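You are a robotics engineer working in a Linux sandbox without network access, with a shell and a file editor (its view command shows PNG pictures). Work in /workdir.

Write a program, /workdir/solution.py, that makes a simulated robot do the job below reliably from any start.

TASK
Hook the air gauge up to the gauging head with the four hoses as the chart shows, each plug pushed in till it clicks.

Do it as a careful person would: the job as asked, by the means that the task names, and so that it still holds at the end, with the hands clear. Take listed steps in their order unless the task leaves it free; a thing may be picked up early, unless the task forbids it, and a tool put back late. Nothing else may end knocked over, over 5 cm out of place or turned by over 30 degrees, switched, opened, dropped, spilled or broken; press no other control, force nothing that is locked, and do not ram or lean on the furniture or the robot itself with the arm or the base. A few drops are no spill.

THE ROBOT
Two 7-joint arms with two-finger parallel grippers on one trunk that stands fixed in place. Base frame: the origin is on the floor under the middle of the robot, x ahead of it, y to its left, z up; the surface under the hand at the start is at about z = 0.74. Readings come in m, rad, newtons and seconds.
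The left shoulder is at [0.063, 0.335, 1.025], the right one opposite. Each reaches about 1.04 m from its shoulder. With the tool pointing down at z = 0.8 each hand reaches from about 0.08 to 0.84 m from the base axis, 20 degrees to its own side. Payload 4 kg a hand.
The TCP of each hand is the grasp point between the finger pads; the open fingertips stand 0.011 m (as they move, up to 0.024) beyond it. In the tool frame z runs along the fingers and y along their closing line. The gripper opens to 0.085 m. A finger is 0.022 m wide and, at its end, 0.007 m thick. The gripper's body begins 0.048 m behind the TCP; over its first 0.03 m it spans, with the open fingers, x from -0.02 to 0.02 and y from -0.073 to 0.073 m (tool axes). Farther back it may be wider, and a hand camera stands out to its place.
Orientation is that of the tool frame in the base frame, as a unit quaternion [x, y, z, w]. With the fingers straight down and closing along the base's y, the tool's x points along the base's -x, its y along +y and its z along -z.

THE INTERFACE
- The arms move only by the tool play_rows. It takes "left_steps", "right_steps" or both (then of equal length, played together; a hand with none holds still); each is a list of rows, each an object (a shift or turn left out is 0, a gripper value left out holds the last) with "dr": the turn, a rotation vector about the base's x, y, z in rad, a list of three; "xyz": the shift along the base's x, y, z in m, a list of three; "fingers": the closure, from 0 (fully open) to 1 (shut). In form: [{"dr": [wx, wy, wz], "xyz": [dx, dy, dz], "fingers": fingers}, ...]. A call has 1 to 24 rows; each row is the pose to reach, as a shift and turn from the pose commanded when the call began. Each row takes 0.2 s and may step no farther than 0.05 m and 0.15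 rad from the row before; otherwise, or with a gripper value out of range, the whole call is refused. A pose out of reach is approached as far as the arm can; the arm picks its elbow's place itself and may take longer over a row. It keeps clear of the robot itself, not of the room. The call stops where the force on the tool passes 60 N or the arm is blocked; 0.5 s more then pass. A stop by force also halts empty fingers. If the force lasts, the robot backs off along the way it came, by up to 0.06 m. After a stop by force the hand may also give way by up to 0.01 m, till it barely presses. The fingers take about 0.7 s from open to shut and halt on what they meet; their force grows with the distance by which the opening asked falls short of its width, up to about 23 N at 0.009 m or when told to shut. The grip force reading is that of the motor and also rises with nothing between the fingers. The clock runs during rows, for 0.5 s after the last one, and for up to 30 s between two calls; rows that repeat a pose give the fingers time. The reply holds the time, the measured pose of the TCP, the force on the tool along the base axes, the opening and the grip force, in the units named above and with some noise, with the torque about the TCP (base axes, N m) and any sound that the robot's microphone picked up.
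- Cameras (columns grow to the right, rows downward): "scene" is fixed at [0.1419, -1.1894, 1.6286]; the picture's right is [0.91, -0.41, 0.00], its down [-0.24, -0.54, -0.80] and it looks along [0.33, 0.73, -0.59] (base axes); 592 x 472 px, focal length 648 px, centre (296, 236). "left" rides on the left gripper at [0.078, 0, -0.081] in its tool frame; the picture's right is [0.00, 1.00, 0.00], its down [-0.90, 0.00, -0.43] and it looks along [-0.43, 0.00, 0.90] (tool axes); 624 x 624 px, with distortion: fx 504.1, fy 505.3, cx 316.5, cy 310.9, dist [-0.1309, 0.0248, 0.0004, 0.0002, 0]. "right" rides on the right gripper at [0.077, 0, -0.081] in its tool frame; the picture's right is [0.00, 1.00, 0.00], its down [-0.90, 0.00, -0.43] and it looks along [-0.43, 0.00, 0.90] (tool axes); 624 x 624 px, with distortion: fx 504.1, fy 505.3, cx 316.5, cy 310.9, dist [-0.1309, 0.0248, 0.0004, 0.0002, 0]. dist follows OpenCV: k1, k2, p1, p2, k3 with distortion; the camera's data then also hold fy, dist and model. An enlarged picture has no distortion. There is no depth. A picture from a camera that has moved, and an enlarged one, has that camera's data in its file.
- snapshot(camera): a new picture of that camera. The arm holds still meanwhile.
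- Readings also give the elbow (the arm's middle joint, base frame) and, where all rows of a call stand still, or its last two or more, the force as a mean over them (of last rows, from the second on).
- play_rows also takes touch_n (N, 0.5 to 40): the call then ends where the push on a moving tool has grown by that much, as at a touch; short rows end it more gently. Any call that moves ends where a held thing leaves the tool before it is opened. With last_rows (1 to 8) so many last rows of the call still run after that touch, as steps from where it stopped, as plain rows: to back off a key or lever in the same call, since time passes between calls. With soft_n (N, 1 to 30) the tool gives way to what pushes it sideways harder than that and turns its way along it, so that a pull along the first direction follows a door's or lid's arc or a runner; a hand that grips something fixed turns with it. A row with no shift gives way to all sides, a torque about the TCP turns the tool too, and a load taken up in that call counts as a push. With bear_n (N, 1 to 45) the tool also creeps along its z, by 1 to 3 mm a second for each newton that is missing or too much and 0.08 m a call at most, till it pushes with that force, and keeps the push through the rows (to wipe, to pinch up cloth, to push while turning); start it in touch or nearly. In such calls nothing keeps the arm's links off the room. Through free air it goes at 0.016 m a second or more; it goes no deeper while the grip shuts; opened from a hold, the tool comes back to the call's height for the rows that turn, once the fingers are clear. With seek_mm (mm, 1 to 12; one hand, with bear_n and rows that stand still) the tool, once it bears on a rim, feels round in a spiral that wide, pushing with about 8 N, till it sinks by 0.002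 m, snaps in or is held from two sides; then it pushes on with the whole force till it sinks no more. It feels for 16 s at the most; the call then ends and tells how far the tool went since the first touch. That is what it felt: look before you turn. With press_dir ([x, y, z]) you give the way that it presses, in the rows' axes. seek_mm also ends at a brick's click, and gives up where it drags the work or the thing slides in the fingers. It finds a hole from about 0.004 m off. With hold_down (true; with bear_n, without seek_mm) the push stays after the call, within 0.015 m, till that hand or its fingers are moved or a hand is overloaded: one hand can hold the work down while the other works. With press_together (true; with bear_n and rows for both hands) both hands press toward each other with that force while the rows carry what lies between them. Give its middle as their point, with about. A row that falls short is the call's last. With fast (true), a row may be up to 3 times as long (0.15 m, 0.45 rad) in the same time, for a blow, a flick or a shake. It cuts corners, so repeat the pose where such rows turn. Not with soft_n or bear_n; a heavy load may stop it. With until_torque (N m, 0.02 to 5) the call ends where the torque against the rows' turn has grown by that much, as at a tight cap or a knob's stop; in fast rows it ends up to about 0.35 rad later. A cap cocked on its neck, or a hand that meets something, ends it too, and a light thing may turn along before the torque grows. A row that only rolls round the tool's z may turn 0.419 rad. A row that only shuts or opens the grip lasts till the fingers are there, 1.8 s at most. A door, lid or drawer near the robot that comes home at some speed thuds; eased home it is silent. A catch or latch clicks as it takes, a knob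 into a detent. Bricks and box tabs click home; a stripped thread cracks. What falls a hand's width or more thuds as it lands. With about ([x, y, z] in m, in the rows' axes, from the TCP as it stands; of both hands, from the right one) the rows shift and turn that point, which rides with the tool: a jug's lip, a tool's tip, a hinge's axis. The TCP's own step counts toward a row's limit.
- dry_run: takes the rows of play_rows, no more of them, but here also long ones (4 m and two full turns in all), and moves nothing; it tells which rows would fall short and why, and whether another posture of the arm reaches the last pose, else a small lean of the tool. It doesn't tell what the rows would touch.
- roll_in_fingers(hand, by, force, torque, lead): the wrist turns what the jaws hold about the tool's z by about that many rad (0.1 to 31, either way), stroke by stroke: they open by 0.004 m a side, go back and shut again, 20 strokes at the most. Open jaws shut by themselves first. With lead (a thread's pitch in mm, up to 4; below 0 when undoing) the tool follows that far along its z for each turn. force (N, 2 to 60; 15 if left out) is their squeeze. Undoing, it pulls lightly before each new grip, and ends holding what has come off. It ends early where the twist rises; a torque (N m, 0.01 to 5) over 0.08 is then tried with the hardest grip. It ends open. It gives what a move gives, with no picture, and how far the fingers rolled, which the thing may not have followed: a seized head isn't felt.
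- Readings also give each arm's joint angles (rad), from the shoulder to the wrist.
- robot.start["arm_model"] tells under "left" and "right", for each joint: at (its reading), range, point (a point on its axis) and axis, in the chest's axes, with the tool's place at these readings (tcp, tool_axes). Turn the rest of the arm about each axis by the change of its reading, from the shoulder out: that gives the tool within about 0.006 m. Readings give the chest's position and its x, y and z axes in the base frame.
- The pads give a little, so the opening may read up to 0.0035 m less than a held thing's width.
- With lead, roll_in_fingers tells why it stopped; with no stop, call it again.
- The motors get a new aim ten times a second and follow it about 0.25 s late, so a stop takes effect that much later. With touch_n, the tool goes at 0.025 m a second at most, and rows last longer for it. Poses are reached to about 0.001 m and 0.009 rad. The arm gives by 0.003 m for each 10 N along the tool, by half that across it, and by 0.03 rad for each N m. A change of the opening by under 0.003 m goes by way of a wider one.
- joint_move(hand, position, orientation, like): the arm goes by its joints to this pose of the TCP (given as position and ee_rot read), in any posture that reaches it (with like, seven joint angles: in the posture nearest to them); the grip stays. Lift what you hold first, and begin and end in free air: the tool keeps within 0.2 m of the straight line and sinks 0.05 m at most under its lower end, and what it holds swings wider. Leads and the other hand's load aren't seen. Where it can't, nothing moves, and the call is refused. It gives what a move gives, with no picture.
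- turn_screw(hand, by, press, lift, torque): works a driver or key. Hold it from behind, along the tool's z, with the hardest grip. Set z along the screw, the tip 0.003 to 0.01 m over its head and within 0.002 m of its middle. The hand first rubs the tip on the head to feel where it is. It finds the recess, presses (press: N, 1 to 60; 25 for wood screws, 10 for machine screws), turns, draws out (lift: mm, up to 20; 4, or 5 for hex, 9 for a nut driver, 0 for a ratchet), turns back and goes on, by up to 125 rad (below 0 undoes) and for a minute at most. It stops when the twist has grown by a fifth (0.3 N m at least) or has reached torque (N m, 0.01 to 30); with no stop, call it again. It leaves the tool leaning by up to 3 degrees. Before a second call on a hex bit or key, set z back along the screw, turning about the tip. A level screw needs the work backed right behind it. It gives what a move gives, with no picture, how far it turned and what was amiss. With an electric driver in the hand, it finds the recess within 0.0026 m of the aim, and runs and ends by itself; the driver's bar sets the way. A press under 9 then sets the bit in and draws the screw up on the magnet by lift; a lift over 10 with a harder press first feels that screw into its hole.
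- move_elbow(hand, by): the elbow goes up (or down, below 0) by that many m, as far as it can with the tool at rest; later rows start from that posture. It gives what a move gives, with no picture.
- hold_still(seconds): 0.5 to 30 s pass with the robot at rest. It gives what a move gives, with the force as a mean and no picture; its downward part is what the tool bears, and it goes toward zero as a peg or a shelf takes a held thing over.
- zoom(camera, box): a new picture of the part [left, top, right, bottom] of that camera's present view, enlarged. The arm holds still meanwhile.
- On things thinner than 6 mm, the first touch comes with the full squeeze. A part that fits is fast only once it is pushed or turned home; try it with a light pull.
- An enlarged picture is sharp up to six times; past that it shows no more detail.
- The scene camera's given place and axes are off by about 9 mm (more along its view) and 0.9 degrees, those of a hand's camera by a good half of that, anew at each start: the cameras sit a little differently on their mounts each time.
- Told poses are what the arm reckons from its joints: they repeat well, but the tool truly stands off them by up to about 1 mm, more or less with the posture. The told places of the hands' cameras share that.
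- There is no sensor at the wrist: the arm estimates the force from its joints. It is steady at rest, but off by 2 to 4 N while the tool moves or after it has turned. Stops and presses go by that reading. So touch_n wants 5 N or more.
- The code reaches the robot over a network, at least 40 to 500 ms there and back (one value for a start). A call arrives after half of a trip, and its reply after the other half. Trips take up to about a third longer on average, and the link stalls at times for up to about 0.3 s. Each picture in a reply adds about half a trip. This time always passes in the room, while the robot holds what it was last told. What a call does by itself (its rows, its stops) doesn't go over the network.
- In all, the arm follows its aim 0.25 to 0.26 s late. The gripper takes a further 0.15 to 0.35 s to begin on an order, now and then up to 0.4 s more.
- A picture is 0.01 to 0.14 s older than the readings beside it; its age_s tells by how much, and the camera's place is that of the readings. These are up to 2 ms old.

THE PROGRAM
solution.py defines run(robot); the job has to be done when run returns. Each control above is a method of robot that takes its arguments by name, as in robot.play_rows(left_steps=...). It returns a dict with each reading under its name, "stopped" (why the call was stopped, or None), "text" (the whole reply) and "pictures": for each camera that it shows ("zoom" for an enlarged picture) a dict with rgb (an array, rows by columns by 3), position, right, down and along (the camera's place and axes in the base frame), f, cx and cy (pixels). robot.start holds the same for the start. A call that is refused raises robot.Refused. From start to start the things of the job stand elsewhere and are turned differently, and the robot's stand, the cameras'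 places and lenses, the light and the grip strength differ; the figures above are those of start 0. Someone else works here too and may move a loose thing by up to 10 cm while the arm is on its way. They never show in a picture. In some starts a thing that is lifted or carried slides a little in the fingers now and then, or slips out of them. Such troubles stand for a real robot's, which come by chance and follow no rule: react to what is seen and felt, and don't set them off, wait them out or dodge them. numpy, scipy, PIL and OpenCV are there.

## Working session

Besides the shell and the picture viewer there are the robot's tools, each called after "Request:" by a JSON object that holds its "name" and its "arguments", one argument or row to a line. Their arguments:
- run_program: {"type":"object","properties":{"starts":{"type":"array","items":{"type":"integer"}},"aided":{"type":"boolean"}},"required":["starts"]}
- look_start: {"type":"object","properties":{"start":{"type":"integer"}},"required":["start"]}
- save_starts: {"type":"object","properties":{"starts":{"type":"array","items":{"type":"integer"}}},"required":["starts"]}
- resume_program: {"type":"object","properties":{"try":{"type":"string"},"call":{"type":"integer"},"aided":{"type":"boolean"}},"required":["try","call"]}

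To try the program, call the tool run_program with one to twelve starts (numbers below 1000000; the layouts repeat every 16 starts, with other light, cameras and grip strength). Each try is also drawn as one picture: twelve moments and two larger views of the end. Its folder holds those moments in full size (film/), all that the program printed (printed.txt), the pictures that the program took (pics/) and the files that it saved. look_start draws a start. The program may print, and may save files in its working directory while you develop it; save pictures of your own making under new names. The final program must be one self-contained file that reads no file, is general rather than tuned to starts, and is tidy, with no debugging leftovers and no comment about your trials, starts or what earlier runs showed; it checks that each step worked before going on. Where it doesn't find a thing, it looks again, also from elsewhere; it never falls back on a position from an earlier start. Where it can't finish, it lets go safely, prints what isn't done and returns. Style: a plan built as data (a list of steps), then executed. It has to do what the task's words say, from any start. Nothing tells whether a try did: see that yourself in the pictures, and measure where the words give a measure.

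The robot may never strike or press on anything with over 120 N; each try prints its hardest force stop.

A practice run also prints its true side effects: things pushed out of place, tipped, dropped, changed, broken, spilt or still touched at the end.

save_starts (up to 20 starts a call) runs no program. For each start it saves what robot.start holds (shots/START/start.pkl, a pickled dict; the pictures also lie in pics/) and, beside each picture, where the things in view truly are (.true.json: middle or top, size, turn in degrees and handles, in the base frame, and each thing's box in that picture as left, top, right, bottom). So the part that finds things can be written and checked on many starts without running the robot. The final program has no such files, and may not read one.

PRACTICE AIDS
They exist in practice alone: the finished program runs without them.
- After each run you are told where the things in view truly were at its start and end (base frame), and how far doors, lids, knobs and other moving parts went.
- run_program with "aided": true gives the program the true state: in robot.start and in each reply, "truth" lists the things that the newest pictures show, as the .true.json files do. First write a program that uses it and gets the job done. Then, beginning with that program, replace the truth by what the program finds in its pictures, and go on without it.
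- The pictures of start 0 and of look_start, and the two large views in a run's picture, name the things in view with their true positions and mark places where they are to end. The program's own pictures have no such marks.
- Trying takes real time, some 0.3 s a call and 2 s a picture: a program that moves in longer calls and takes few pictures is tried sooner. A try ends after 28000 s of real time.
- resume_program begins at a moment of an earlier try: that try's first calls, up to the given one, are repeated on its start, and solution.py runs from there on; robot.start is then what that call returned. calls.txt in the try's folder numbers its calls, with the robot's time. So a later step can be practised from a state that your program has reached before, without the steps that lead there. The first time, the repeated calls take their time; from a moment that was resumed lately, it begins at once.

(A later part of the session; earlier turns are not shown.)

View /tmp/a.png

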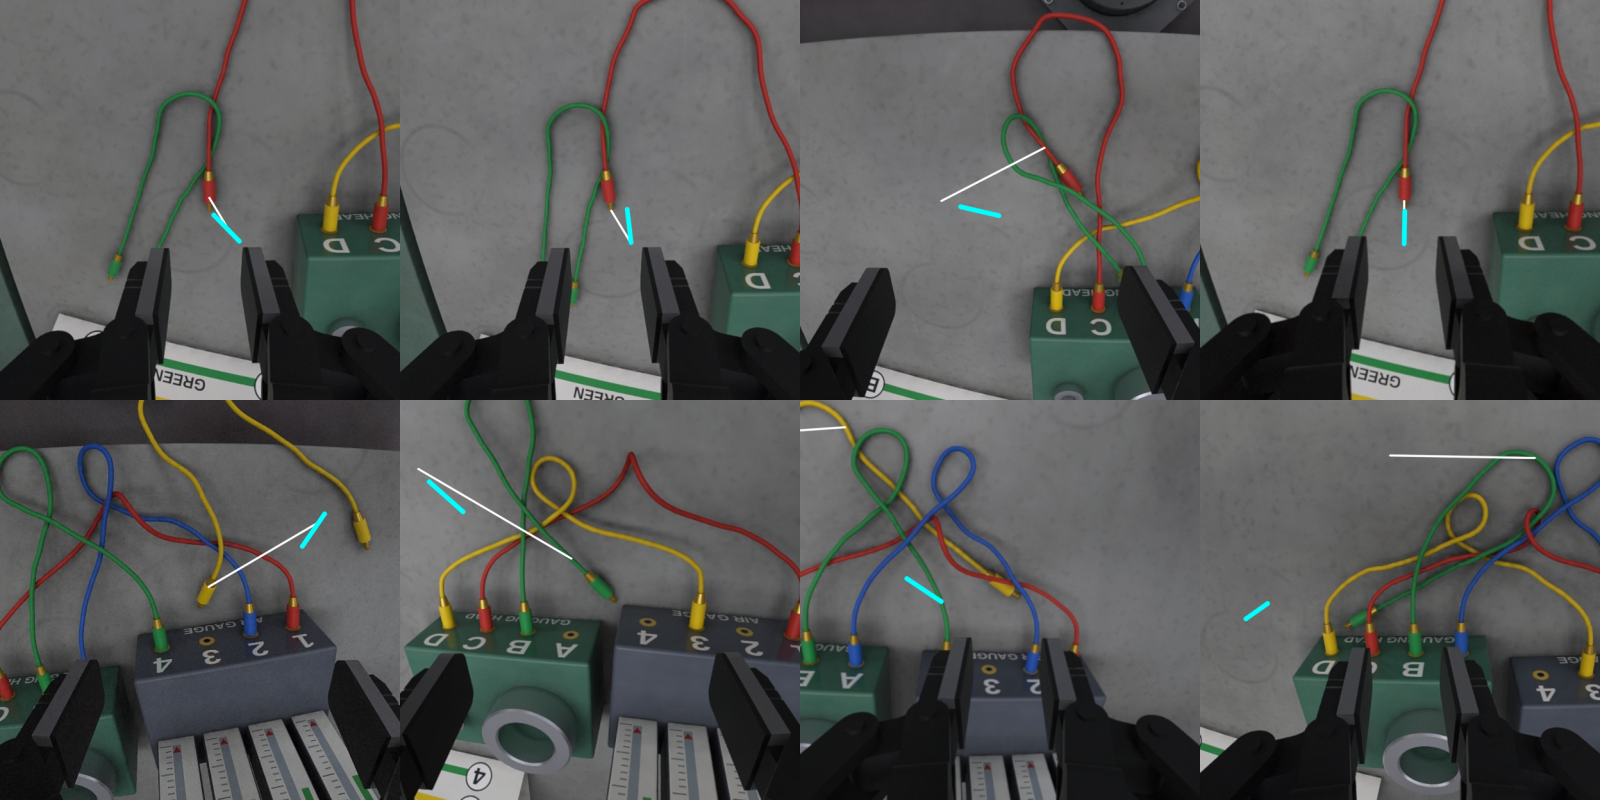

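```bash
cd /workdir && wc -l src/*.py && cat dev/mk.sh && cat src/a_base.py src/b_ports.py
```

```text
  170 src/a_base.py
  125 src/b_ports.py
   70 src/c2_chart.py
  262 src/c_plugs.py
  254 src/d_arm.py
   88 src/e_tug.py
  402 src/f_job.py
 1371 total
#!/bin/bash
# mk.sh [tail files]: dev build.  mk.sh final: the clean build
cd /workdir; S="src/a_base.py src/b_ports.py src/c_plugs.py src/c2_chart.py src/d_arm.py src/e_tug.py src/f_job.py"
if [ "$1" = final ]; then cat $S | grep -v -E "^\s*(if [^:]*: )?note\(" > solution.py; else cat $S "$@" > solution.py; fi
python -c "import solution"; rm -rf __pycache__
"""Hooks the air gauge up to the gauging head with four hoses, as the chart shows.

Each hand camera is first calibrated on the instruments' ports and the chart is read. Then, plug by plug:
find it, take it from the bench, measure it in the fingers against its port and push it in till it clicks.
At the end every port is looked at, and what is not home is done again.
"""
from collections import namedtuple
from itertools import product

import cv2
import numpy as np
from scipy.optimize import least_squares, linear_sum_assignment
from scipy.spatial.transform import Rotation as Rot

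UP = np.array([0.0, 0.0, 1.0])
BENCH_Z = 0.74
SAFE_X, SAFE_Y = 0.34, 0.55  # the bench reaches at least this near and this far aside

# The instruments and the chart.
PORT_NAMES = {"gauge": "1234", "head": "ABCD"}
PORT_HEIGHT, PORT_PITCH, RING_RADIUS, BORE_RADIUS, LABEL_HEIGHT = 0.040, 0.050, 0.009, 0.004, 0.030
BAR_LENGTH, CIRCLE_RADIUS, SHEET_FOOT = 4.2, 0.42, 3.6  # on the chart, in row spacings
SOLIDS = {  # blocks, by two corners (inward from the front, leftward, up from the bench)
    "gauge": [((0, -0.105, 0), (0.14, 0.105, 0.09)), ((0.075, -0.095, 0), (0.135, 0.095, 0.32))],
    "head": [((0, -0.105, 0), (0.14, 0.105, 0.09)), ((0.03, -0.075, 0), (0.125, 0.095, 0.155))],
    "chart": [((0, -0.215, 0), (0.25, 0.215, 0.09)), ((0.03, -0.215, 0), (0.25, 0.215, 0.29))],
}

# The hoses and their plugs.
COLOURS = ("red", "yellow", "green", "blue")
HUES = {"red": 2.0, "yellow": 48.0, "green": 138.0, "blue": 222.0, "brass": 45.0}
HOSE_LENGTH, HOSE_RADIUS, PLUG_RADIUS, SHOULDER, TIP = 0.54, 0.00275, 0.007, 0.014, 0.027
PLUG_PARTS = (  # solids of revolution: (material, [(place along the axis from the body's middle, radius), ...])
    ("hose", [(-0.036, HOSE_RADIUS), (-0.024, HOSE_RADIUS)]),
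    ("brass", [(-0.024, 0.004), (-SHOULDER, 0.0055)]),
    ("body", [(-SHOULDER, 0.006), (-0.013, PLUG_RADIUS), (0.013, PLUG_RADIUS), (SHOULDER, 0.006)]),
    ("brass", [(SHOULDER, 0.0032), (0.025, 0.0032), (TIP, 0.0017)]),
)
PROBES = {  # points (mm along, sideways, toward the camera) for the rough search, by what should show there
    "body": [(s, t, 4) for s in (-11, -4, 4, 11) for t in (-5, 0, 5)] + [(12, 0, 7), (-12, 0, 7)],
    "brass": [(-17, -3, 4), (-17, 3, 4), (-17, 0, 5), (-21, 0, 4), (23, 0, 3), (25, 0, 2)],
    "hose": [(-29, 0, 2), (-34, 0, 2)],
    "beside": [(s, t, 0) for s, aside in ((-28, 5.5), (-21, 7), (-8, 9.5), (0, 9.5), (8, 9.5), (19, 6), (23, 6))
               for t in (-aside, aside)],
    "ahead": [(33, 0, 0), (35, -3, 0), (35, 3, 0), (40, 0, 0)],
}
EDGE_INSET = 0.4  # pixels by which blur draws a coloured edge inward

# The robot.
SIDE = {"left": 1.0, "right": -1.0}
FULL_OPENING, FINGERTIP, PAD_HALF, WRIST = 0.085, 0.0235, 0.011, 0.31
CAMERA_AT, CAMERA_ALONG = np.array([0.078, 0.0, -0.081]), np.array([-0.43, 0.0, 0.903])
FINGERS_ROW = 356  # of a hand camera's picture: the fingers may hide what shows below it
STIFFNESS = 2500.0  # N/m at the tool
POSTURE = [-1.3, 0.75, -1.5, 1.7, -2.3, -1.1, -0.3]  # elbow out and wrist flipped: no joint near its end
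ELBOW_OUT = 1.0  # rad from straight up, about the line from shoulder to wrist

# The way of working.
LEAN = 0.26  # of the hand on a plug, so that the finger links clear the instrument's face
HELD_AT = np.array([-0.003, 0.0, 0.020])  # a held plug's middle in the tool frame
CARRY_Z, HOVER, STANDOFF = 0.87, 0.078, 0.041
OPENING, OPENINGS = 0.028, (0.028, 0.020, 0.014)  # of the fingers: as a rule, and where there is less room
TUG_PLACES = [(0.009 * k, PLUG_RADIUS) for k in (0, 1, -1, 2, -2)] + [(0.028, 0.0032)]  # along a plug, radius there
AIMS = [(0, 0.0005), (0, 0.0015), (0, -0.001), (0.0015, 0.0005), (-0.0015, 0.0005)]  # leftward, up from a port
PUSHES = (8, 12, 15, 17, 19, 22, 25, 28)  # N, in turn till the plug clicks
SURE, LIKELY = 0.65, 0.52  # the agreement from which on a plug counts as found: in one view, in two
ROUNDS = 3

# Places to look from; y and yaw count toward the arm's own side.
OVERVIEWS = [(0.38, 0.12, 0.35), (0.38, -0.1, 0.35), (0.36, 0.2, 0.2), (0.36, -0.16, 0.2),  # x, y, lean
             (0.4, 0.0, 0.5), (0.34, 0.04, 0.1), (0.42, 0.16, 0.55), (0.42, -0.12, 0.55)]
CHART_VIEWS = [(0.3, 0, 0.75), (0.36, 0.15, 0.65), (0.2, 0.1, 0.8), (0.45, -0.2, 0.75),  # y, yaw, lean
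               (0.3, 0.5, 0.75), (0.1, -0.3, 0.75)]
LOOKOUTS = [(0.38, 0.40, 0, 0.1), (0.60, 0.44, 0, 0.1), (0.38, 0.12, 0, 0.1), (0.38, -0.14, 0, 0.1)]  # x, y, yaw, lean
MORE_LOOKOUTS = [(0.34, 0.12, 0, -0.25), (0.34, 0.42, 0, -0.25), (0.42, 0.56, 0.3, 0.1), (0.50, 0.54, -0.6, 0.1),
                 (0.36, 0.24, -0.6, 0.1), (0.70, 0.46, -0.3, 0.1)]
CALIBRATION_ANGLES = [(0, 0, 0), (0.55, 0.3, 0), (0, 0.3, 0.35), (0, 0.65, 0),  # yaw, lean, roll
                      (0, 0.3, -0.35), (-0.55, 0.3, 0)]
PORT_ANGLES = [(0.1, 0), (0.1, 0.3), (0.1, -0.3), (0.45, 0)]  # lean, roll

Step = namedtuple("Step", "words action arguments")
Link = namedtuple("Link", "colour box index")  # a plug of this colour belongs in this port
Grip = namedtuple("Grip", "rank point yaw opening radius")  # rank: centimetres along the hose, 0 on the plug


class Trouble(Exception):
    """A step could not be done."""


def unit(v):
    return np.asarray(v, float) / np.linalg.norm(v)


def heading(yaw):
    return np.array([np.cos(yaw), np.sin(yaw), 0.0])


def yaw_of(direction):
    return np.arctan2(direction[1], direction[0])


def at_height(point, z):
    return np.r_[point[:2], z]


def gaps(points, others):
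    """For each point, how far the nearest of the others is, seen from above."""
    return np.linalg.norm(points[:, None, :2] - np.reshape(others, (-1, 3))[:, :2], axis=2).min(1)


def tool_axes(yaw=0.0, lean=0.0, roll=0.0):
    """Fingers down, then leaning ahead, rolled about the heading and turned to that heading."""
    return Rot.from_euler("ZXY", [yaw, roll, -lean]).as_matrix() @ np.diag([-1.0, 1.0, -1.0])


class View:
    """A picture with its camera, corrected by the mounting error (shift, turn) found for it."""

    def __init__(self, picture, mount, gain):
        self.rgb = picture["rgb"].astype(np.float32) * np.float32(gain)
        self.told_at = np.asarray(picture["position"], float)
        self.told_axes = np.array([picture["right"], picture["down"], picture["along"]], float).T
        self.focal = np.array([picture["f"], picture.get("fy", picture["f"])], float)
        self.centre = np.array([picture["cx"], picture["cy"]], float)
        self.dist = np.asarray(picture.get("dist", np.zeros(5)), float)
        self.set_mount(mount)

    def set_mount(self, mount):
        self.at = self.told_at + self.told_axes @ mount[:3]
        self.axes = self.told_axes @ Rot.from_rotvec(mount[3:]).as_matrix()

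    def project(self, points):
        q = (np.asarray(points, float) - self.at) @ self.axes
        depth = np.maximum(q[..., 2], 1e-4)
        x, y = np.clip(q[..., 0] / depth, -1.3, 1.3), np.clip(q[..., 1] / depth, -1.3, 1.3)
        k1, k2, p1, p2, k3 = self.dist
        r2 = x * x + y * y
        gain = 1 + r2 * (k1 + r2 * (k2 + r2 * k3))
        return np.stack([x * gain + 2 * p1 * x * y + p2 * (r2 + 2 * x * x),
                         y * gain + p1 * (r2 + 2 * y * y) + 2 * p2 * x * y], -1) * self.focal + self.centre

    def scale(self, point):
        """Pixels to the metre there."""
        return self.focal[0] / np.linalg.norm(point - self.at)

    def rays(self, pixels):
        flat = (np.asarray(pixels, float).reshape(-1, 1, 2) - self.centre) / self.focal
        flat = cv2.undistortPointsIter(flat, np.eye(3), self.dist, None, None, (3, 30, 1e-10)).reshape(-1, 2)
        return np.c_[flat, np.ones(len(flat))] @ self.axes.T

    def on_level(self, pixels, z):
        rays = self.rays(pixels)
        return self.at + rays * ((z - self.at[2]) / np.minimum(rays[:, 2], -1e-6))[:, None]

    def shows(self, points, margin=0):
        pixels = self.project(points)
        return np.all((pixels >= margin) & (pixels <= np.array(self.rgb.shape[1::-1]) - 1 - margin), -1)

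    def shows_clear(self, points):
        return self.shows(points) & (self.project(points)[..., 1] < FINGERS_ROW)

    def sample(self, pixels, image=None):
        grid = np.float32(pixels).reshape(-1, *np.shape(pixels)[-2:])
        seen = cv2.remap(self.rgb if image is None else image, grid, None, cv2.INTER_LINEAR)
        return seen.reshape(*np.shape(pixels)[:-1], 3)

    def patch(self, origin, across, down, half, step):
        """The plane through origin, seen square on."""
        a, b = np.meshgrid(np.arange(-half[0], half[0] + 1) * step, np.arange(-half[1], half[1] + 1) * step)
        return self.sample(self.project(origin + a[..., None] * across + b[..., None] * down))


def hue_and_saturation(rgb):
    hsv = cv2.cvtColor(np.float32(rgb).reshape(1, -1, 3), cv2.COLOR_RGB2HSV).reshape(rgb.shape)
    return hsv[..., 0], hsv[..., 1], hsv[..., 2]


def grey_gain(rgb):
    """Channel gains that take the colour cast out of a picture that shows mostly grey bench."""
    _, saturation, value = hue_and_saturation(rgb)
    grey = np.median(rgb[(saturation < 0.3) & (value > np.percentile(value, 35))], axis=0)
    return grey.mean() / grey


class Box:
    """An instrument (or the chart), placed by the middle of its row of ports and the heading into them."""

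    def __init__(self, name, middle, yaw):
        self.name, self.middle, self.yaw = name, np.asarray(middle, float), yaw

    @property
    def inward(self):
        return heading(self.yaw)

    @property
    def leftward(self):
        return heading(self.yaw + np.pi / 2)

    def port(self, index):
        return self.middle + self.leftward * PORT_PITCH * (1.5 - index)

    def distances(self, points):
        local = (points - at_height(self.middle, BENCH_Z)) @ np.array([self.inward, self.leftward, UP]).T
        return np.min([np.linalg.norm(local - np.clip(local, *block), axis=-1) for block in SOLIDS[self.name]], 0)


def ring_blobs(view):
    """Rough places of brass rings with a dark bore, each with the instrument that its surround tells."""
    smooth = cv2.GaussianBlur(view.rgb, (0, 0), 0.8)
    hue, saturation, value = hue_and_saturation(smooth)
    mask = ((hue > 20) & (hue < 75) & (saturation > 0.33) & (value > 25)).astype(np.uint8)
    found = []
    for contour in cv2.findContours(mask, cv2.RETR_EXTERNAL, cv2.CHAIN_APPROX_NONE)[0]:
        if len(contour) < 20:
            continue
        centre, size, angle = cv2.fitEllipse(contour)
        place = view.on_level(centre, BENCH_Z + PORT_HEIGHT)[0]
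        width = max(size) / view.focal[0] * ((place - view.at) @ view.axes[:, 2])
        oval = np.pi * size[0] * size[1] / 4
        if not (0.013 < width < 0.026 and abs(cv2.contourArea(contour) - oval) < 0.12 * oval):
            continue
        turn = np.linspace(0, 2 * np.pi, 24, endpoint=False)
        rim = (np.c_[np.cos(turn), np.sin(turn)] * size / 2) @ Rot.from_euler("z", -angle, True).as_matrix()[:2, :2]
        bore, ring, face = np.median(view.sample(centre + np.multiply.outer([0.1, 0.7, 1.5], rim), smooth), axis=1)
        if bore[0] < 0.75 * ring[0]:
            found.append(("head" if face[1] > 1.15 * face[0] and face[1] > 1.05 * face[2] else "gauge", place))
    return found


def find_boxes(view):
    """The instruments of which all four ports show."""
    blobs, boxes = ring_blobs(view), {}
    for name in ("gauge", "head"):
        points = sorted((p for n, p in blobs if n == name), key=lambda p: -p[1])
        for i, first in enumerate(points):
            for last in points[i + 3:]:
                row = [first + (last - first) * k / 3 for k in range(4)]
                if abs(np.linalg.norm(last - first) - 3 * PORT_PITCH) < 0.015 and all(
                        min(np.linalg.norm(p - q) for p in points) < 0.004 for q in row):
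                    boxes[name] = Box(name, (first + last) / 2, yaw_of(first - last) - np.pi / 2)
    return boxes


def best_match(image, template):
    """Offset (pixels) of the template from the image's middle, and how well it fits there."""
    score = cv2.matchTemplate(np.float32(image), np.float32(template), cv2.TM_CCOEFF_NORMED)
    row, column = np.unravel_index(np.argmax(score), score.shape)
    if not (0 < row < score.shape[0] - 1 and 0 < column < score.shape[1] - 1):
        return np.zeros(2), 0.0
    peak = [i + 0.5 * (a - c) / min(a - 2 * b + c, -1e-9) for i, (a, b, c) in
            ((column, score[row, column - 1:column + 2]), (row, score[row - 1:row + 2, column]))]
    return np.array(peak) - (np.array(score.shape[::-1]) - 1) / 2, float(score[row, column])


def locate_ring(view, box, index, size=0.0115, reach=0.012):
    """Where on the instrument's face the port shows, judged out to that size; or None if it is hidden."""
    step = 0.00025
    half = int(size / step)
    if not view.shows(box.port(index), 20):
        return None
    face = view.patch(box.port(index), -box.leftward, -UP, [half + int(reach / step)] * 2, step)
    radius = np.hypot(*np.mgrid[-half:half + 1, -half:half + 1]) * step
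    template = cv2.GaussianBlur(np.float32((radius < RING_RADIUS) & (radius > BORE_RADIUS)), (0, 0), 2)
    offset, score = best_match(face[..., 0] - face[..., 2], template)
    return box.port(index) - step * (offset[0] * box.leftward + offset[1] * UP) if score > 0.85 else None


def ring_sightings(view, boxes):
    places = [(box.name, i, locate_ring(view, box, i)) for box in boxes.values() for i in range(4)]
    return [(name, i, view.project(place)) for name, i, place in places if place is not None]


def adjust(views, boxes, mount):
    """Fits the camera's mounting error and the instruments' places to the rings seen in all views."""
    sightings = [ring_sightings(view, boxes) for view in views]
    names = list(boxes)
    start = np.concatenate([np.r_[boxes[n].middle[:2], boxes[n].yaw] for n in names])

    def unpack(x):
        places = (start + x[7:7 + len(start)]).reshape(-1, 3)
        return {n: Box(n, np.r_[p[:2], BENCH_Z + PORT_HEIGHT + x[6]], p[2]) for n, p in zip(names, places)}

    def misfit(x):
        fitted, slack = unpack(x), x[7 + len(start):].reshape(-1, 3)
        errors = [x[:3] / 0.006, x[3:6] / 0.01, x[6:7] / 0.001, x[7:7 + len(start)] / 0.1, slack.ravel() / 0.0004]
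        for view, seen, shift in zip(views, sightings, slack):
            view.set_mount(x[:6])
            errors += [(view.project(fitted[n].port(i) + shift) - pixel) / 0.25 for n, i, pixel in seen]
        return np.concatenate(errors)

    fit = least_squares(misfit, np.r_[mount, np.zeros(1 + len(start) + 3 * len(views))],
                        x_scale=0.001, loss="soft_l1", f_scale=2.0)
    misfit(fit.x)
    spread = np.sqrt(np.diag(np.linalg.inv(fit.jac.T @ fit.jac))[:3]).max()
    return fit.x[:6], unpack(fit.x), spread
```

```bash
cd /workdir && cat src/c_plugs.py src/c2_chart.py
```

```text
def likeness(rgb, colour):
    """How much each pixel looks like that colour, from 0 to 1."""
    hue, saturation, value = hue_and_saturation(rgb)
    off = np.abs((hue - HUES[colour] + 180) % 360 - 180)
    return (np.clip((16 - off) / 6, 0, 1) * np.clip((saturation - 0.27) / 0.16, 0, 1)
            * np.clip((value - 14) / 12, 0, 1))


class Plug:
    """A plug's pose: the middle of its body, and axes (toward the tip, sideways, up) as columns."""

    def __init__(self, colour, centre, axes, held=False):
        self.colour, self.centre, self.axes, self.held = colour, np.asarray(centre, float), axes, held
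        self.agreement = 0.0  # the share of its outline that the picture bore out

    @property
    def axis(self):
        return self.axes[:, 0]

    @property
    def yaw(self):
        return yaw_of(self.axis)

    @property
    def dip(self):
        return np.arcsin(-self.axis[2])

    def place(self, points):
        return self.centre + np.asarray(points) @ self.axes.T

    def moved(self, x):
        """Shifted along, sideways and up, then yawed and pitched by x."""
        return Plug(self.colour, self.place(x[:3]), self.axes @ Rot.from_euler("ZY", x[3:5]).as_matrix(), self.held)

    def carried(self, shift, turn):
        return Plug(self.colour, shift + turn @ self.centre, turn @ self.axes, self.held)


def level_plug(colour, centre, yaw):
    return Plug(colour, centre, Rot.from_euler("z", yaw).as_matrix())


def seated_plug(colour, box, index):
    return level_plug(colour, box.port(index) - SHOULDER * box.inward, box.yaw)


def probe_scores(view, colour, centres, axes):
    """For many poses at once: how well the colours round each agree with a plug's, up to 1."""
    toward = view.at - centres
    toward -= axes * np.sum(toward * axes, 1, keepdims=True)
    toward /= np.linalg.norm(toward, axis=1, keepdims=True)
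    frames = np.stack([axes, np.cross(toward, axes), toward], 1)
    seen = {}
    for name, points in PROBES.items():
        rgb = view.sample(view.project(centres[:, None] + np.array(points) / 1000 @ frames))
        seen[name] = likeness(rgb, "brass" if name == "brass" else colour).mean(1)
    return (0.4 * seen["body"] + 0.3 * seen["brass"] + 0.3 * seen["hose"]) * seen["body"] \
        - 0.5 * seen["beside"] - 0.2 * seen["ahead"]


def outline(view, plug):
    """Points of the plug's visible edges (plug frame), their outward picture normals, and which are brass."""
    turn = np.linspace(0, 2 * np.pi, 48, endpoint=False)
    camera_along = (view.at - plug.centre) @ plug.axis
    nearest_first = sorted(PLUG_PARTS, key=lambda p: max(p[1][0][0] - camera_along, camera_along - p[1][-1][0]))
    scale = view.scale(plug.centre)
    covers, points, normals, brass = [], [], [], []
    for material, profile in nearest_first:
        model = np.vstack([np.c_[np.full(len(turn), s), r * np.cos(turn), r * np.sin(turn)] for s, r in profile])
        pixels = view.project(plug.place(model)).astype(np.float32)
        hull = cv2.convexHull(pixels, returnPoints=False).ravel()
        loop = np.r_[hull, hull[0]]
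        run = np.r_[0, np.cumsum(np.linalg.norm(np.diff(pixels[loop], axis=0), axis=1))]
        for at in np.arange(0, run[-1], 0.0008 * scale) if material != "hose" else ():
            k = np.searchsorted(run, at, "right") - 1
            a, b, part = loop[k], loop[k + 1], (at - run[k]) / (run[k + 1] - run[k])
            pixel, point = pixels[a] + part * (pixels[b] - pixels[a]), model[a] + part * (model[b] - model[a])
            padded = plug.held and abs(point[1]) > 0.006 and -0.011 < point[0] < 0.010
            if not padded and all(cv2.pointPolygonTest(c, pixel.tolist(), True) < -0.0004 * scale for c in covers):
                normal = unit((pixels[b] - pixels[a])[::-1] * [1, -1])
                points.append(point)
                normals.append(normal * np.sign(normal @ (pixel - pixels[hull].mean(0))))
                brass.append(material == "brass")
        covers.append(pixels[hull])
    return np.array(points), np.array(normals), np.array(brass)


def find_edges(view, plug, reach):
    """Looks along each outline normal, up to reach (m), for the edge where the part's colour ends."""
    points, normals, brass = outline(view, plug)
    pixels, scale = view.project(plug.place(points)), view.scale(plug.centre)
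    step, gap = max(0.5, 0.00012 * scale), 4
    count = max(3, int(reach * scale / step))
    offsets = np.arange(-count - gap, count + gap + 1) * step
    rgb = cv2.GaussianBlur(view.sample(pixels[:, None] + offsets[:, None] * normals[:, None]), (7, 1), 1.2)
    alike = np.where(brass[:, None], likeness(rgb, "brass"), likeness(rgb, plug.colour))
    inside, outside = alike[:, :-2 * gap], alike[:, 2 * gap:]
    ends = np.clip(inside - outside, 0, 0.5) + 0.35 * np.minimum(inside, outside) * (plug.colour == "yellow")
    chroma = rgb - rgb.mean(2, keepdims=True)
    slope = np.linalg.norm(np.gradient(chroma, axis=1), axis=2)[:, gap:-gap]
    rows = np.arange(len(points))
    best = np.clip(np.argmax(slope * ends, 1), 1, 2 * count - 1)
    a, b, c = slope[rows, best - 1], slope[rows, best], slope[rows, best + 1]
    offset = (best - count + np.clip(0.5 * (a - c) / np.minimum(a - 2 * b + c, -1e-6), -1, 1)) * step
    found = (ends[rows, best] > 0.3) & (np.abs(offset) < (count - 0.5) * step)
    return points[found], normals[found], (pixels + offset[:, None] * normals)[found], step, len(points)


def fit_plug(view, guess, slack):
    """Refines a plug's pose on its edges. slack: how far each of Plug.moved's numbers may be off."""
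    x = np.zeros(6)
    for reach in (0.002, 0.0015, 0.001, 0.0008, 0.0006):
        points, normals, pixels, step, total = find_edges(view, guess.moved(x), reach)

        def misfit(y):
            across = np.sum((view.project(guess.moved(y).place(points)) - pixels) * normals, 1)
            return np.r_[(across - EDGE_INSET - y[5]) / step, y / np.r_[slack, 0.2]]

        def loss(z):
            robust = np.arange(len(z)) < len(points)
            return np.where(robust, [np.log1p(z), 1 / (1 + z), -1 / (1 + z) ** 2], [z, 1 + 0 * z, 0 * z])

        fit = least_squares(misfit, x, x_scale=[1e-3] * 3 + [0.05] * 2 + [1], loss=loss, f_scale=reach / 0.0005)
        x = fit.x
    plug = guess.moved(x)
    plug.agreement = np.sum(np.abs(fit.fun[:len(points)]) < 2) / total
    return plug


def held_plug(view, expected):
    """The plug between the fingers, wherever it has slid from where it is expected."""
    shifts = np.array(list(product(np.arange(-14, 14.1, 0.7), [-0.7, 0, 0.7], np.arange(-4, 7, 2)))) / 1000
    margin, rough = 0.0006 * view.scale(expected.centre), []
    for pitch in np.radians(np.arange(-24, 37, 4)):
        plug = expected.moved(np.array([0, 0, 0, 0, pitch]))
        points, normals, brass = outline(view, plug)
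        pixels = view.project(plug.place(points) + (shifts @ expected.axes.T)[:, None])
        inside, outside = (np.where(brass, likeness(rgb, "brass"), likeness(rgb, plug.colour))
                           for rgb in (view.sample(pixels - margin * normals), view.sample(pixels + margin * normals)))
        scores = (inside - outside).mean(1)
        rough.append((scores.max(), expected.moved(np.r_[shifts[np.argmax(scores)], 0, pitch])))
    guesses = [expected] + [plug for _, plug in sorted(rough, key=lambda r: -r[0])[:3]]
    plugs = [fit_plug(view, guess, [0.005, 0.002, 0.003, 0.01, 0.1]) for guess in guesses]
    return max(plugs, key=lambda plug: plug.agreement)


def thick_spots(view, colour, middle, half):
    """Places up to half (mm) from the middle, on its level, where that colour shows too wide for a hose."""
    plan = view.patch(middle, heading(0), heading(np.pi / 2), (half, half), 0.001)
    width = cv2.distanceTransform(np.uint8(likeness(cv2.GaussianBlur(plan, (0, 0), 0.8), colour) > 0.5), cv2.DIST_L2, 5)
    count, labels, stats, middles = cv2.connectedComponentsWithStats(np.uint8(width > 4.6))
    spots = []
    for label in range(1, count):
        area = stats[label, cv2.CC_STAT_AREA]
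        if 12 < area < 1500:
            spots.append(middles[label])
        if 180 < area < 1500:
            spots += list(7 * np.argwhere(labels[::7, ::7] == label)[:, ::-1])
    return [middle + np.r_[spot - half, 0] / 1000 for spot in spots]


def lying_plugs(view, colour, near=None):
    """Plugs of that colour that lie on or just over the bench: anywhere in the view, or near that place."""
    middle, half = (view.at + [0.15, 0, 0], 420) if near is None else (near, 130)
    yaws, along, aside = (grid.ravel() for grid in np.meshgrid(
        np.radians(np.arange(0, 360, 6)), np.arange(-10, 11, 2) / 1000, np.arange(-3, 4, 1.5) / 1000))
    axes = np.c_[np.cos(yaws), np.sin(yaws), 0 * yaws]
    shifts = along[:, None] * axes + aside[:, None] * np.cross(UP, axes)
    rough = []
    for spot in thick_spots(view, colour, at_height(middle, BENCH_Z + PLUG_RADIUS), half):
        scores = probe_scores(view, colour, spot + shifts, axes)
        best = np.argmax(scores)
        if scores[best] > 0.45:
            ties = (scores > scores[best] - 0.02) & (axes @ axes[best] > 0.9)
            rough.append((scores[best], level_plug(colour, spot + shifts[ties].mean(0), yaw_of(axes[ties].mean(0)))))
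    plugs = [fit_plug(view, guess.moved(np.r_[ahead, np.zeros(4)]), [0.01, 0.01, 0.001, 0.1, 0.02])
             for guess in best_apart(rough, 0.007) for ahead in (0, 0.004)]
    return [maybe_dipped(view, plug) for plug in best_apart([(plug.agreement, plug) for plug in plugs], 0.011)]


def maybe_dipped(view, plug):
    """The plug as it is, or propped up by its hose with the tip down, if that agrees clearly better with the view."""
    options = [(plug.agreement + 0.1, plug)]
    for dip in (0.25, 0.5) if plug.agreement < 0.85 else ():
        centre = view.on_level(view.project(plug.centre), BENCH_Z + PLUG_RADIUS + SHOULDER * dip)[0]
        guess = level_plug(plug.colour, centre, plug.yaw).moved(np.r_[np.zeros(4), dip])
        dipped = fit_plug(view, guess, [0.003, 0.01, 0.002, 0.1, 0.15])
        options.append((dipped.agreement, dipped))
    return max(options, key=lambda option: option[0])[1]


def best_apart(scored, distance):
    """Of (score, plug) pairs the plugs, the best first, without those that are within that distance of a better one."""
    plugs = []
    for _, plug in sorted(scored, key=lambda pair: -pair[0]):
        if all(np.linalg.norm(plug.centre - better.centre) > distance for better in plugs):
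            plugs.append(plug)
    return plugs


def port_state(view, colour, box, index):
    """What is in the port ("home" or "loose": a plug of that colour; "empty"; None: unclear), and that plug."""
    home = seated_plug(colour, box, index)
    plug = max((fit_plug(view, home.moved(np.r_[-out, np.zeros(4)]), [0.005, 0.001, 0.0005, 0.02, 0.02])
                for out in (0, 0.003, 0.006, 0.009)), key=lambda p: p.agreement)
    along, aside, up = home.axes.T @ (plug.centre - home.centre)
    note('port', colour, box.name, index, round(-along, 4), round(aside, 4), round(up, 4), round(plug.agreement, 2))
    if plug.agreement > 0.55 and np.hypot(aside, up) < 0.004:
        return "home" if along > -0.003 else "loose", plug
    return None if locate_ring(view, box, index, reach=0.005) is None else "empty", None


def colour_at(views, points, colour):
    return np.max([likeness(view.sample(view.project(points)), colour) for view in views], 0)


def clutter_at(views, points, colours=COLOURS):
    """Whether a hose or plug of those colours shows at each of the points."""
    return sum((colour_at(views, points, colour) > 0.5 for colour in colours), np.zeros(points.shape[:-1], bool))


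def follow_hose(views, plug, count):
    """Points on the hose, a centimetre apart, from the plug's end on."""
    points, yaw = [at_height(plug.place([-0.026, 0, 0]), BENCH_Z + HOSE_RADIUS)], plug.yaw + np.pi
    turns = np.radians(np.arange(-36, 37, 2))
    while len(points) < count:
        ways = np.array([heading(yaw + turn) for turn in turns])
        feelers = points[-1] + ways[:, None, None] * np.arange(0.006, 0.021, 0.002)[:, None, None] \
            + np.cross(UP, ways)[:, None, None] * np.array([[-0.0018], [0], [0.0018]])
        scores = colour_at(views, feelers, plug.colour).mean((1, 2)) + 0.4 * clutter_at(views, feelers).mean((1, 2))
        best = np.argmax(scores - 0.3 * turns ** 2)
        if scores[best] < 0.3:
            break
        yaw += turns[best]
        points.append(points[-1] + 0.01 * heading(yaw))
    return np.array(points)


def lying_over(views, plug):
    """The colours of the hoses that cross over this plug's half of its own hose."""
    hose = follow_hose(views, plug, 28)
    points = np.linspace(hose[:-1], hose[1:], 8).reshape(-1, 3) if len(hose) > 1 else hose
    hidden = colour_at(views, points, plug.colour) < 0.3
    return {c for c in COLOURS if c != plug.colour and np.sum(hidden & (colour_at(views, points, c) > 0.7)) >= 2}


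def hose_end(view, seated):
    """A stand-in for a plug that does not show: it lies where the hose ends, followed from its seated plug. Or None."""
    start = level_plug(seated.colour, view.on_level(view.project(seated.centre), BENCH_Z + PLUG_RADIUS)[0], seated.yaw)
    hose = follow_hose([view], start, int(HOSE_LENGTH / 0.01))
    hose = hose[colour_at([view], hose, seated.colour) > 0.5]
    return level_plug(seated.colour, hose[-1], yaw_of(hose[-1] - hose[-3])) if len(hose) > 20 else None


def finger_room(view, centre, yaw, radius, opening, margin):
    """Whether fingers with that opening can come down on both sides of centre and shut on what lies there alone."""
    aside = np.arange(radius + 0.0022, opening / 2 + 0.007 + margin, 0.001)
    along, aside = np.meshgrid(np.linspace(-1, 1, 13) * (PAD_HALF + margin), np.r_[-aside, aside])
    points = centre + along[..., None] * heading(yaw) + aside[..., None] * heading(yaw + np.pi / 2)
    return view.shows_clear(points).all() and clutter_at([view], points).sum() < 8


def glyph(ink):
    """The blot nearest to the patch's middle that is clear of its border, at a standard size; or None."""
    blots = np.uint8(ink > np.mean(np.percentile(ink, [20, 95])))
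    count, labels, stats, spots = cv2.connectedComponentsWithStats(blots)
    size = np.array(ink.shape[::-1])
    inner = [k for k in range(1, count) if np.all(stats[k, :2] > 0) and np.all(stats[k, :2] + stats[k, 2:4] < size)
             and 0.35 < stats[k, 3] / size[1] < 0.8]
    if not inner:
        return None
    label = min(inner, key=lambda k: np.linalg.norm(spots[k] - size / 2))
    left, top, width, height = stats[label, :4]
    shape = np.float32(labels[top:top + height, left:left + width] == label)
    shape = cv2.resize(shape, (20, 28), interpolation=cv2.INTER_AREA)
    return unit(cv2.GaussianBlur(shape, (0, 0), 1).ravel() - shape.mean())


def port_labels(views, box):
    """For each port, the label over it as each of the views shows it."""
    glyphs = [[glyph(view.patch(box.port(i) + LABEL_HEIGHT * UP, -box.leftward, -UP, (36, 38), 0.0005).min(2))
               for view in views] for i in range(4)]
    return [[g for g in seen if g is not None] for seen in glyphs]


def chart_bar(image, colour):
    """The left and right end of that colour's bar on white paper, or None."""
    _, saturation, value = hue_and_saturation(image)
    paper = (saturation < 0.25) & (value > 0.7 * np.percentile(value, 97))
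    count, labels, stats, _ = cv2.connectedComponentsWithStats(np.uint8(likeness(image, colour) > 0.5))
    for label in 1 + np.argsort(-stats[1:, cv2.CC_STAT_AREA])[:6]:
        part = np.uint8(labels == label)
        points = np.argwhere(part)[:, ::-1]
        if len(points) < 150:
            break
        spread, axes = np.linalg.eigh(np.cov(points.T))
        round_it = cv2.dilate(part, np.ones((9, 9))) > cv2.dilate(part, np.ones((5, 5)))
        slender, solid = 64 * spread[0] < spread[1] < 1600 * spread[0], len(points) ** 2 > 110 * spread.prod()
        if slender and solid and paper[round_it].mean() > 0.6:
            along = axes[:, 1] * np.sign(axes[0, 1])
            return points.mean(0) + np.outer(np.percentile((points - points.mean(0)) @ along, [0.3, 99.7]), along)
    return None


def read_chart(view, labels):
    """Each colour's port on the gauge and on the head, and the chart's stand; or None if it isn't all legible."""
    half, across, down = 330, -view.axes[:, 0] / view.focal[0], -view.axes[:, 1] / view.focal[0]
    image = view.patch(view.at + view.axes[:, 2], across, down, (half, half), 1.0)
    bars = {colour: chart_bar(image, colour) for colour in COLOURS}
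    if any(bar is None for bar in bars.values()):
        return None
    rows = sorted(COLOURS, key=lambda colour: bars[colour][:, 1].mean())
    sheet = np.array([(BAR_LENGTH * end, row) for row in range(4) for end in (0, 1)], float)
    to_image = cv2.findHomography(sheet, np.vstack([bars[colour] for colour in rows]))[0]
    square = np.stack(np.meshgrid(*[np.linspace(-0.4, 0.4, 64)] * 2), -1)
    chart = {colour: {} for colour in rows}
    for name, column in (("gauge", -CIRCLE_RADIUS), ("head", BAR_LENGTH + CIRCLE_RADIUS)):
        circles = [view.sample(cv2.perspectiveTransform(square + (column, row), to_image), image) for row in range(4)]
        marks = [glyph(-circle.max(2)) for circle in circles]
        if any(mark is None for mark in marks):
            return None
        match = np.array([[max((mark @ label for label in seen), default=0) for seen in labels[name]]
                          for mark in marks])
        for row, port in zip(*linear_sum_assignment(-match)):
            if match[row, port] < 0.8 or port != np.argmax(match[row]):
                return None
            chart[rows[row]][name] = int(port)
    foot = cv2.perspectiveTransform(np.array([[(0, SHEET_FOOT), (BAR_LENGTH, SHEET_FOOT)]]), to_image)[0]
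    left, right = view.on_level(view.project(view.at + view.axes[:, 2] + (foot - half) @ [across, down]), BENCH_Z)
    return chart, Box("chart", (left + right) / 2, yaw_of(left - right) - np.pi / 2)
```

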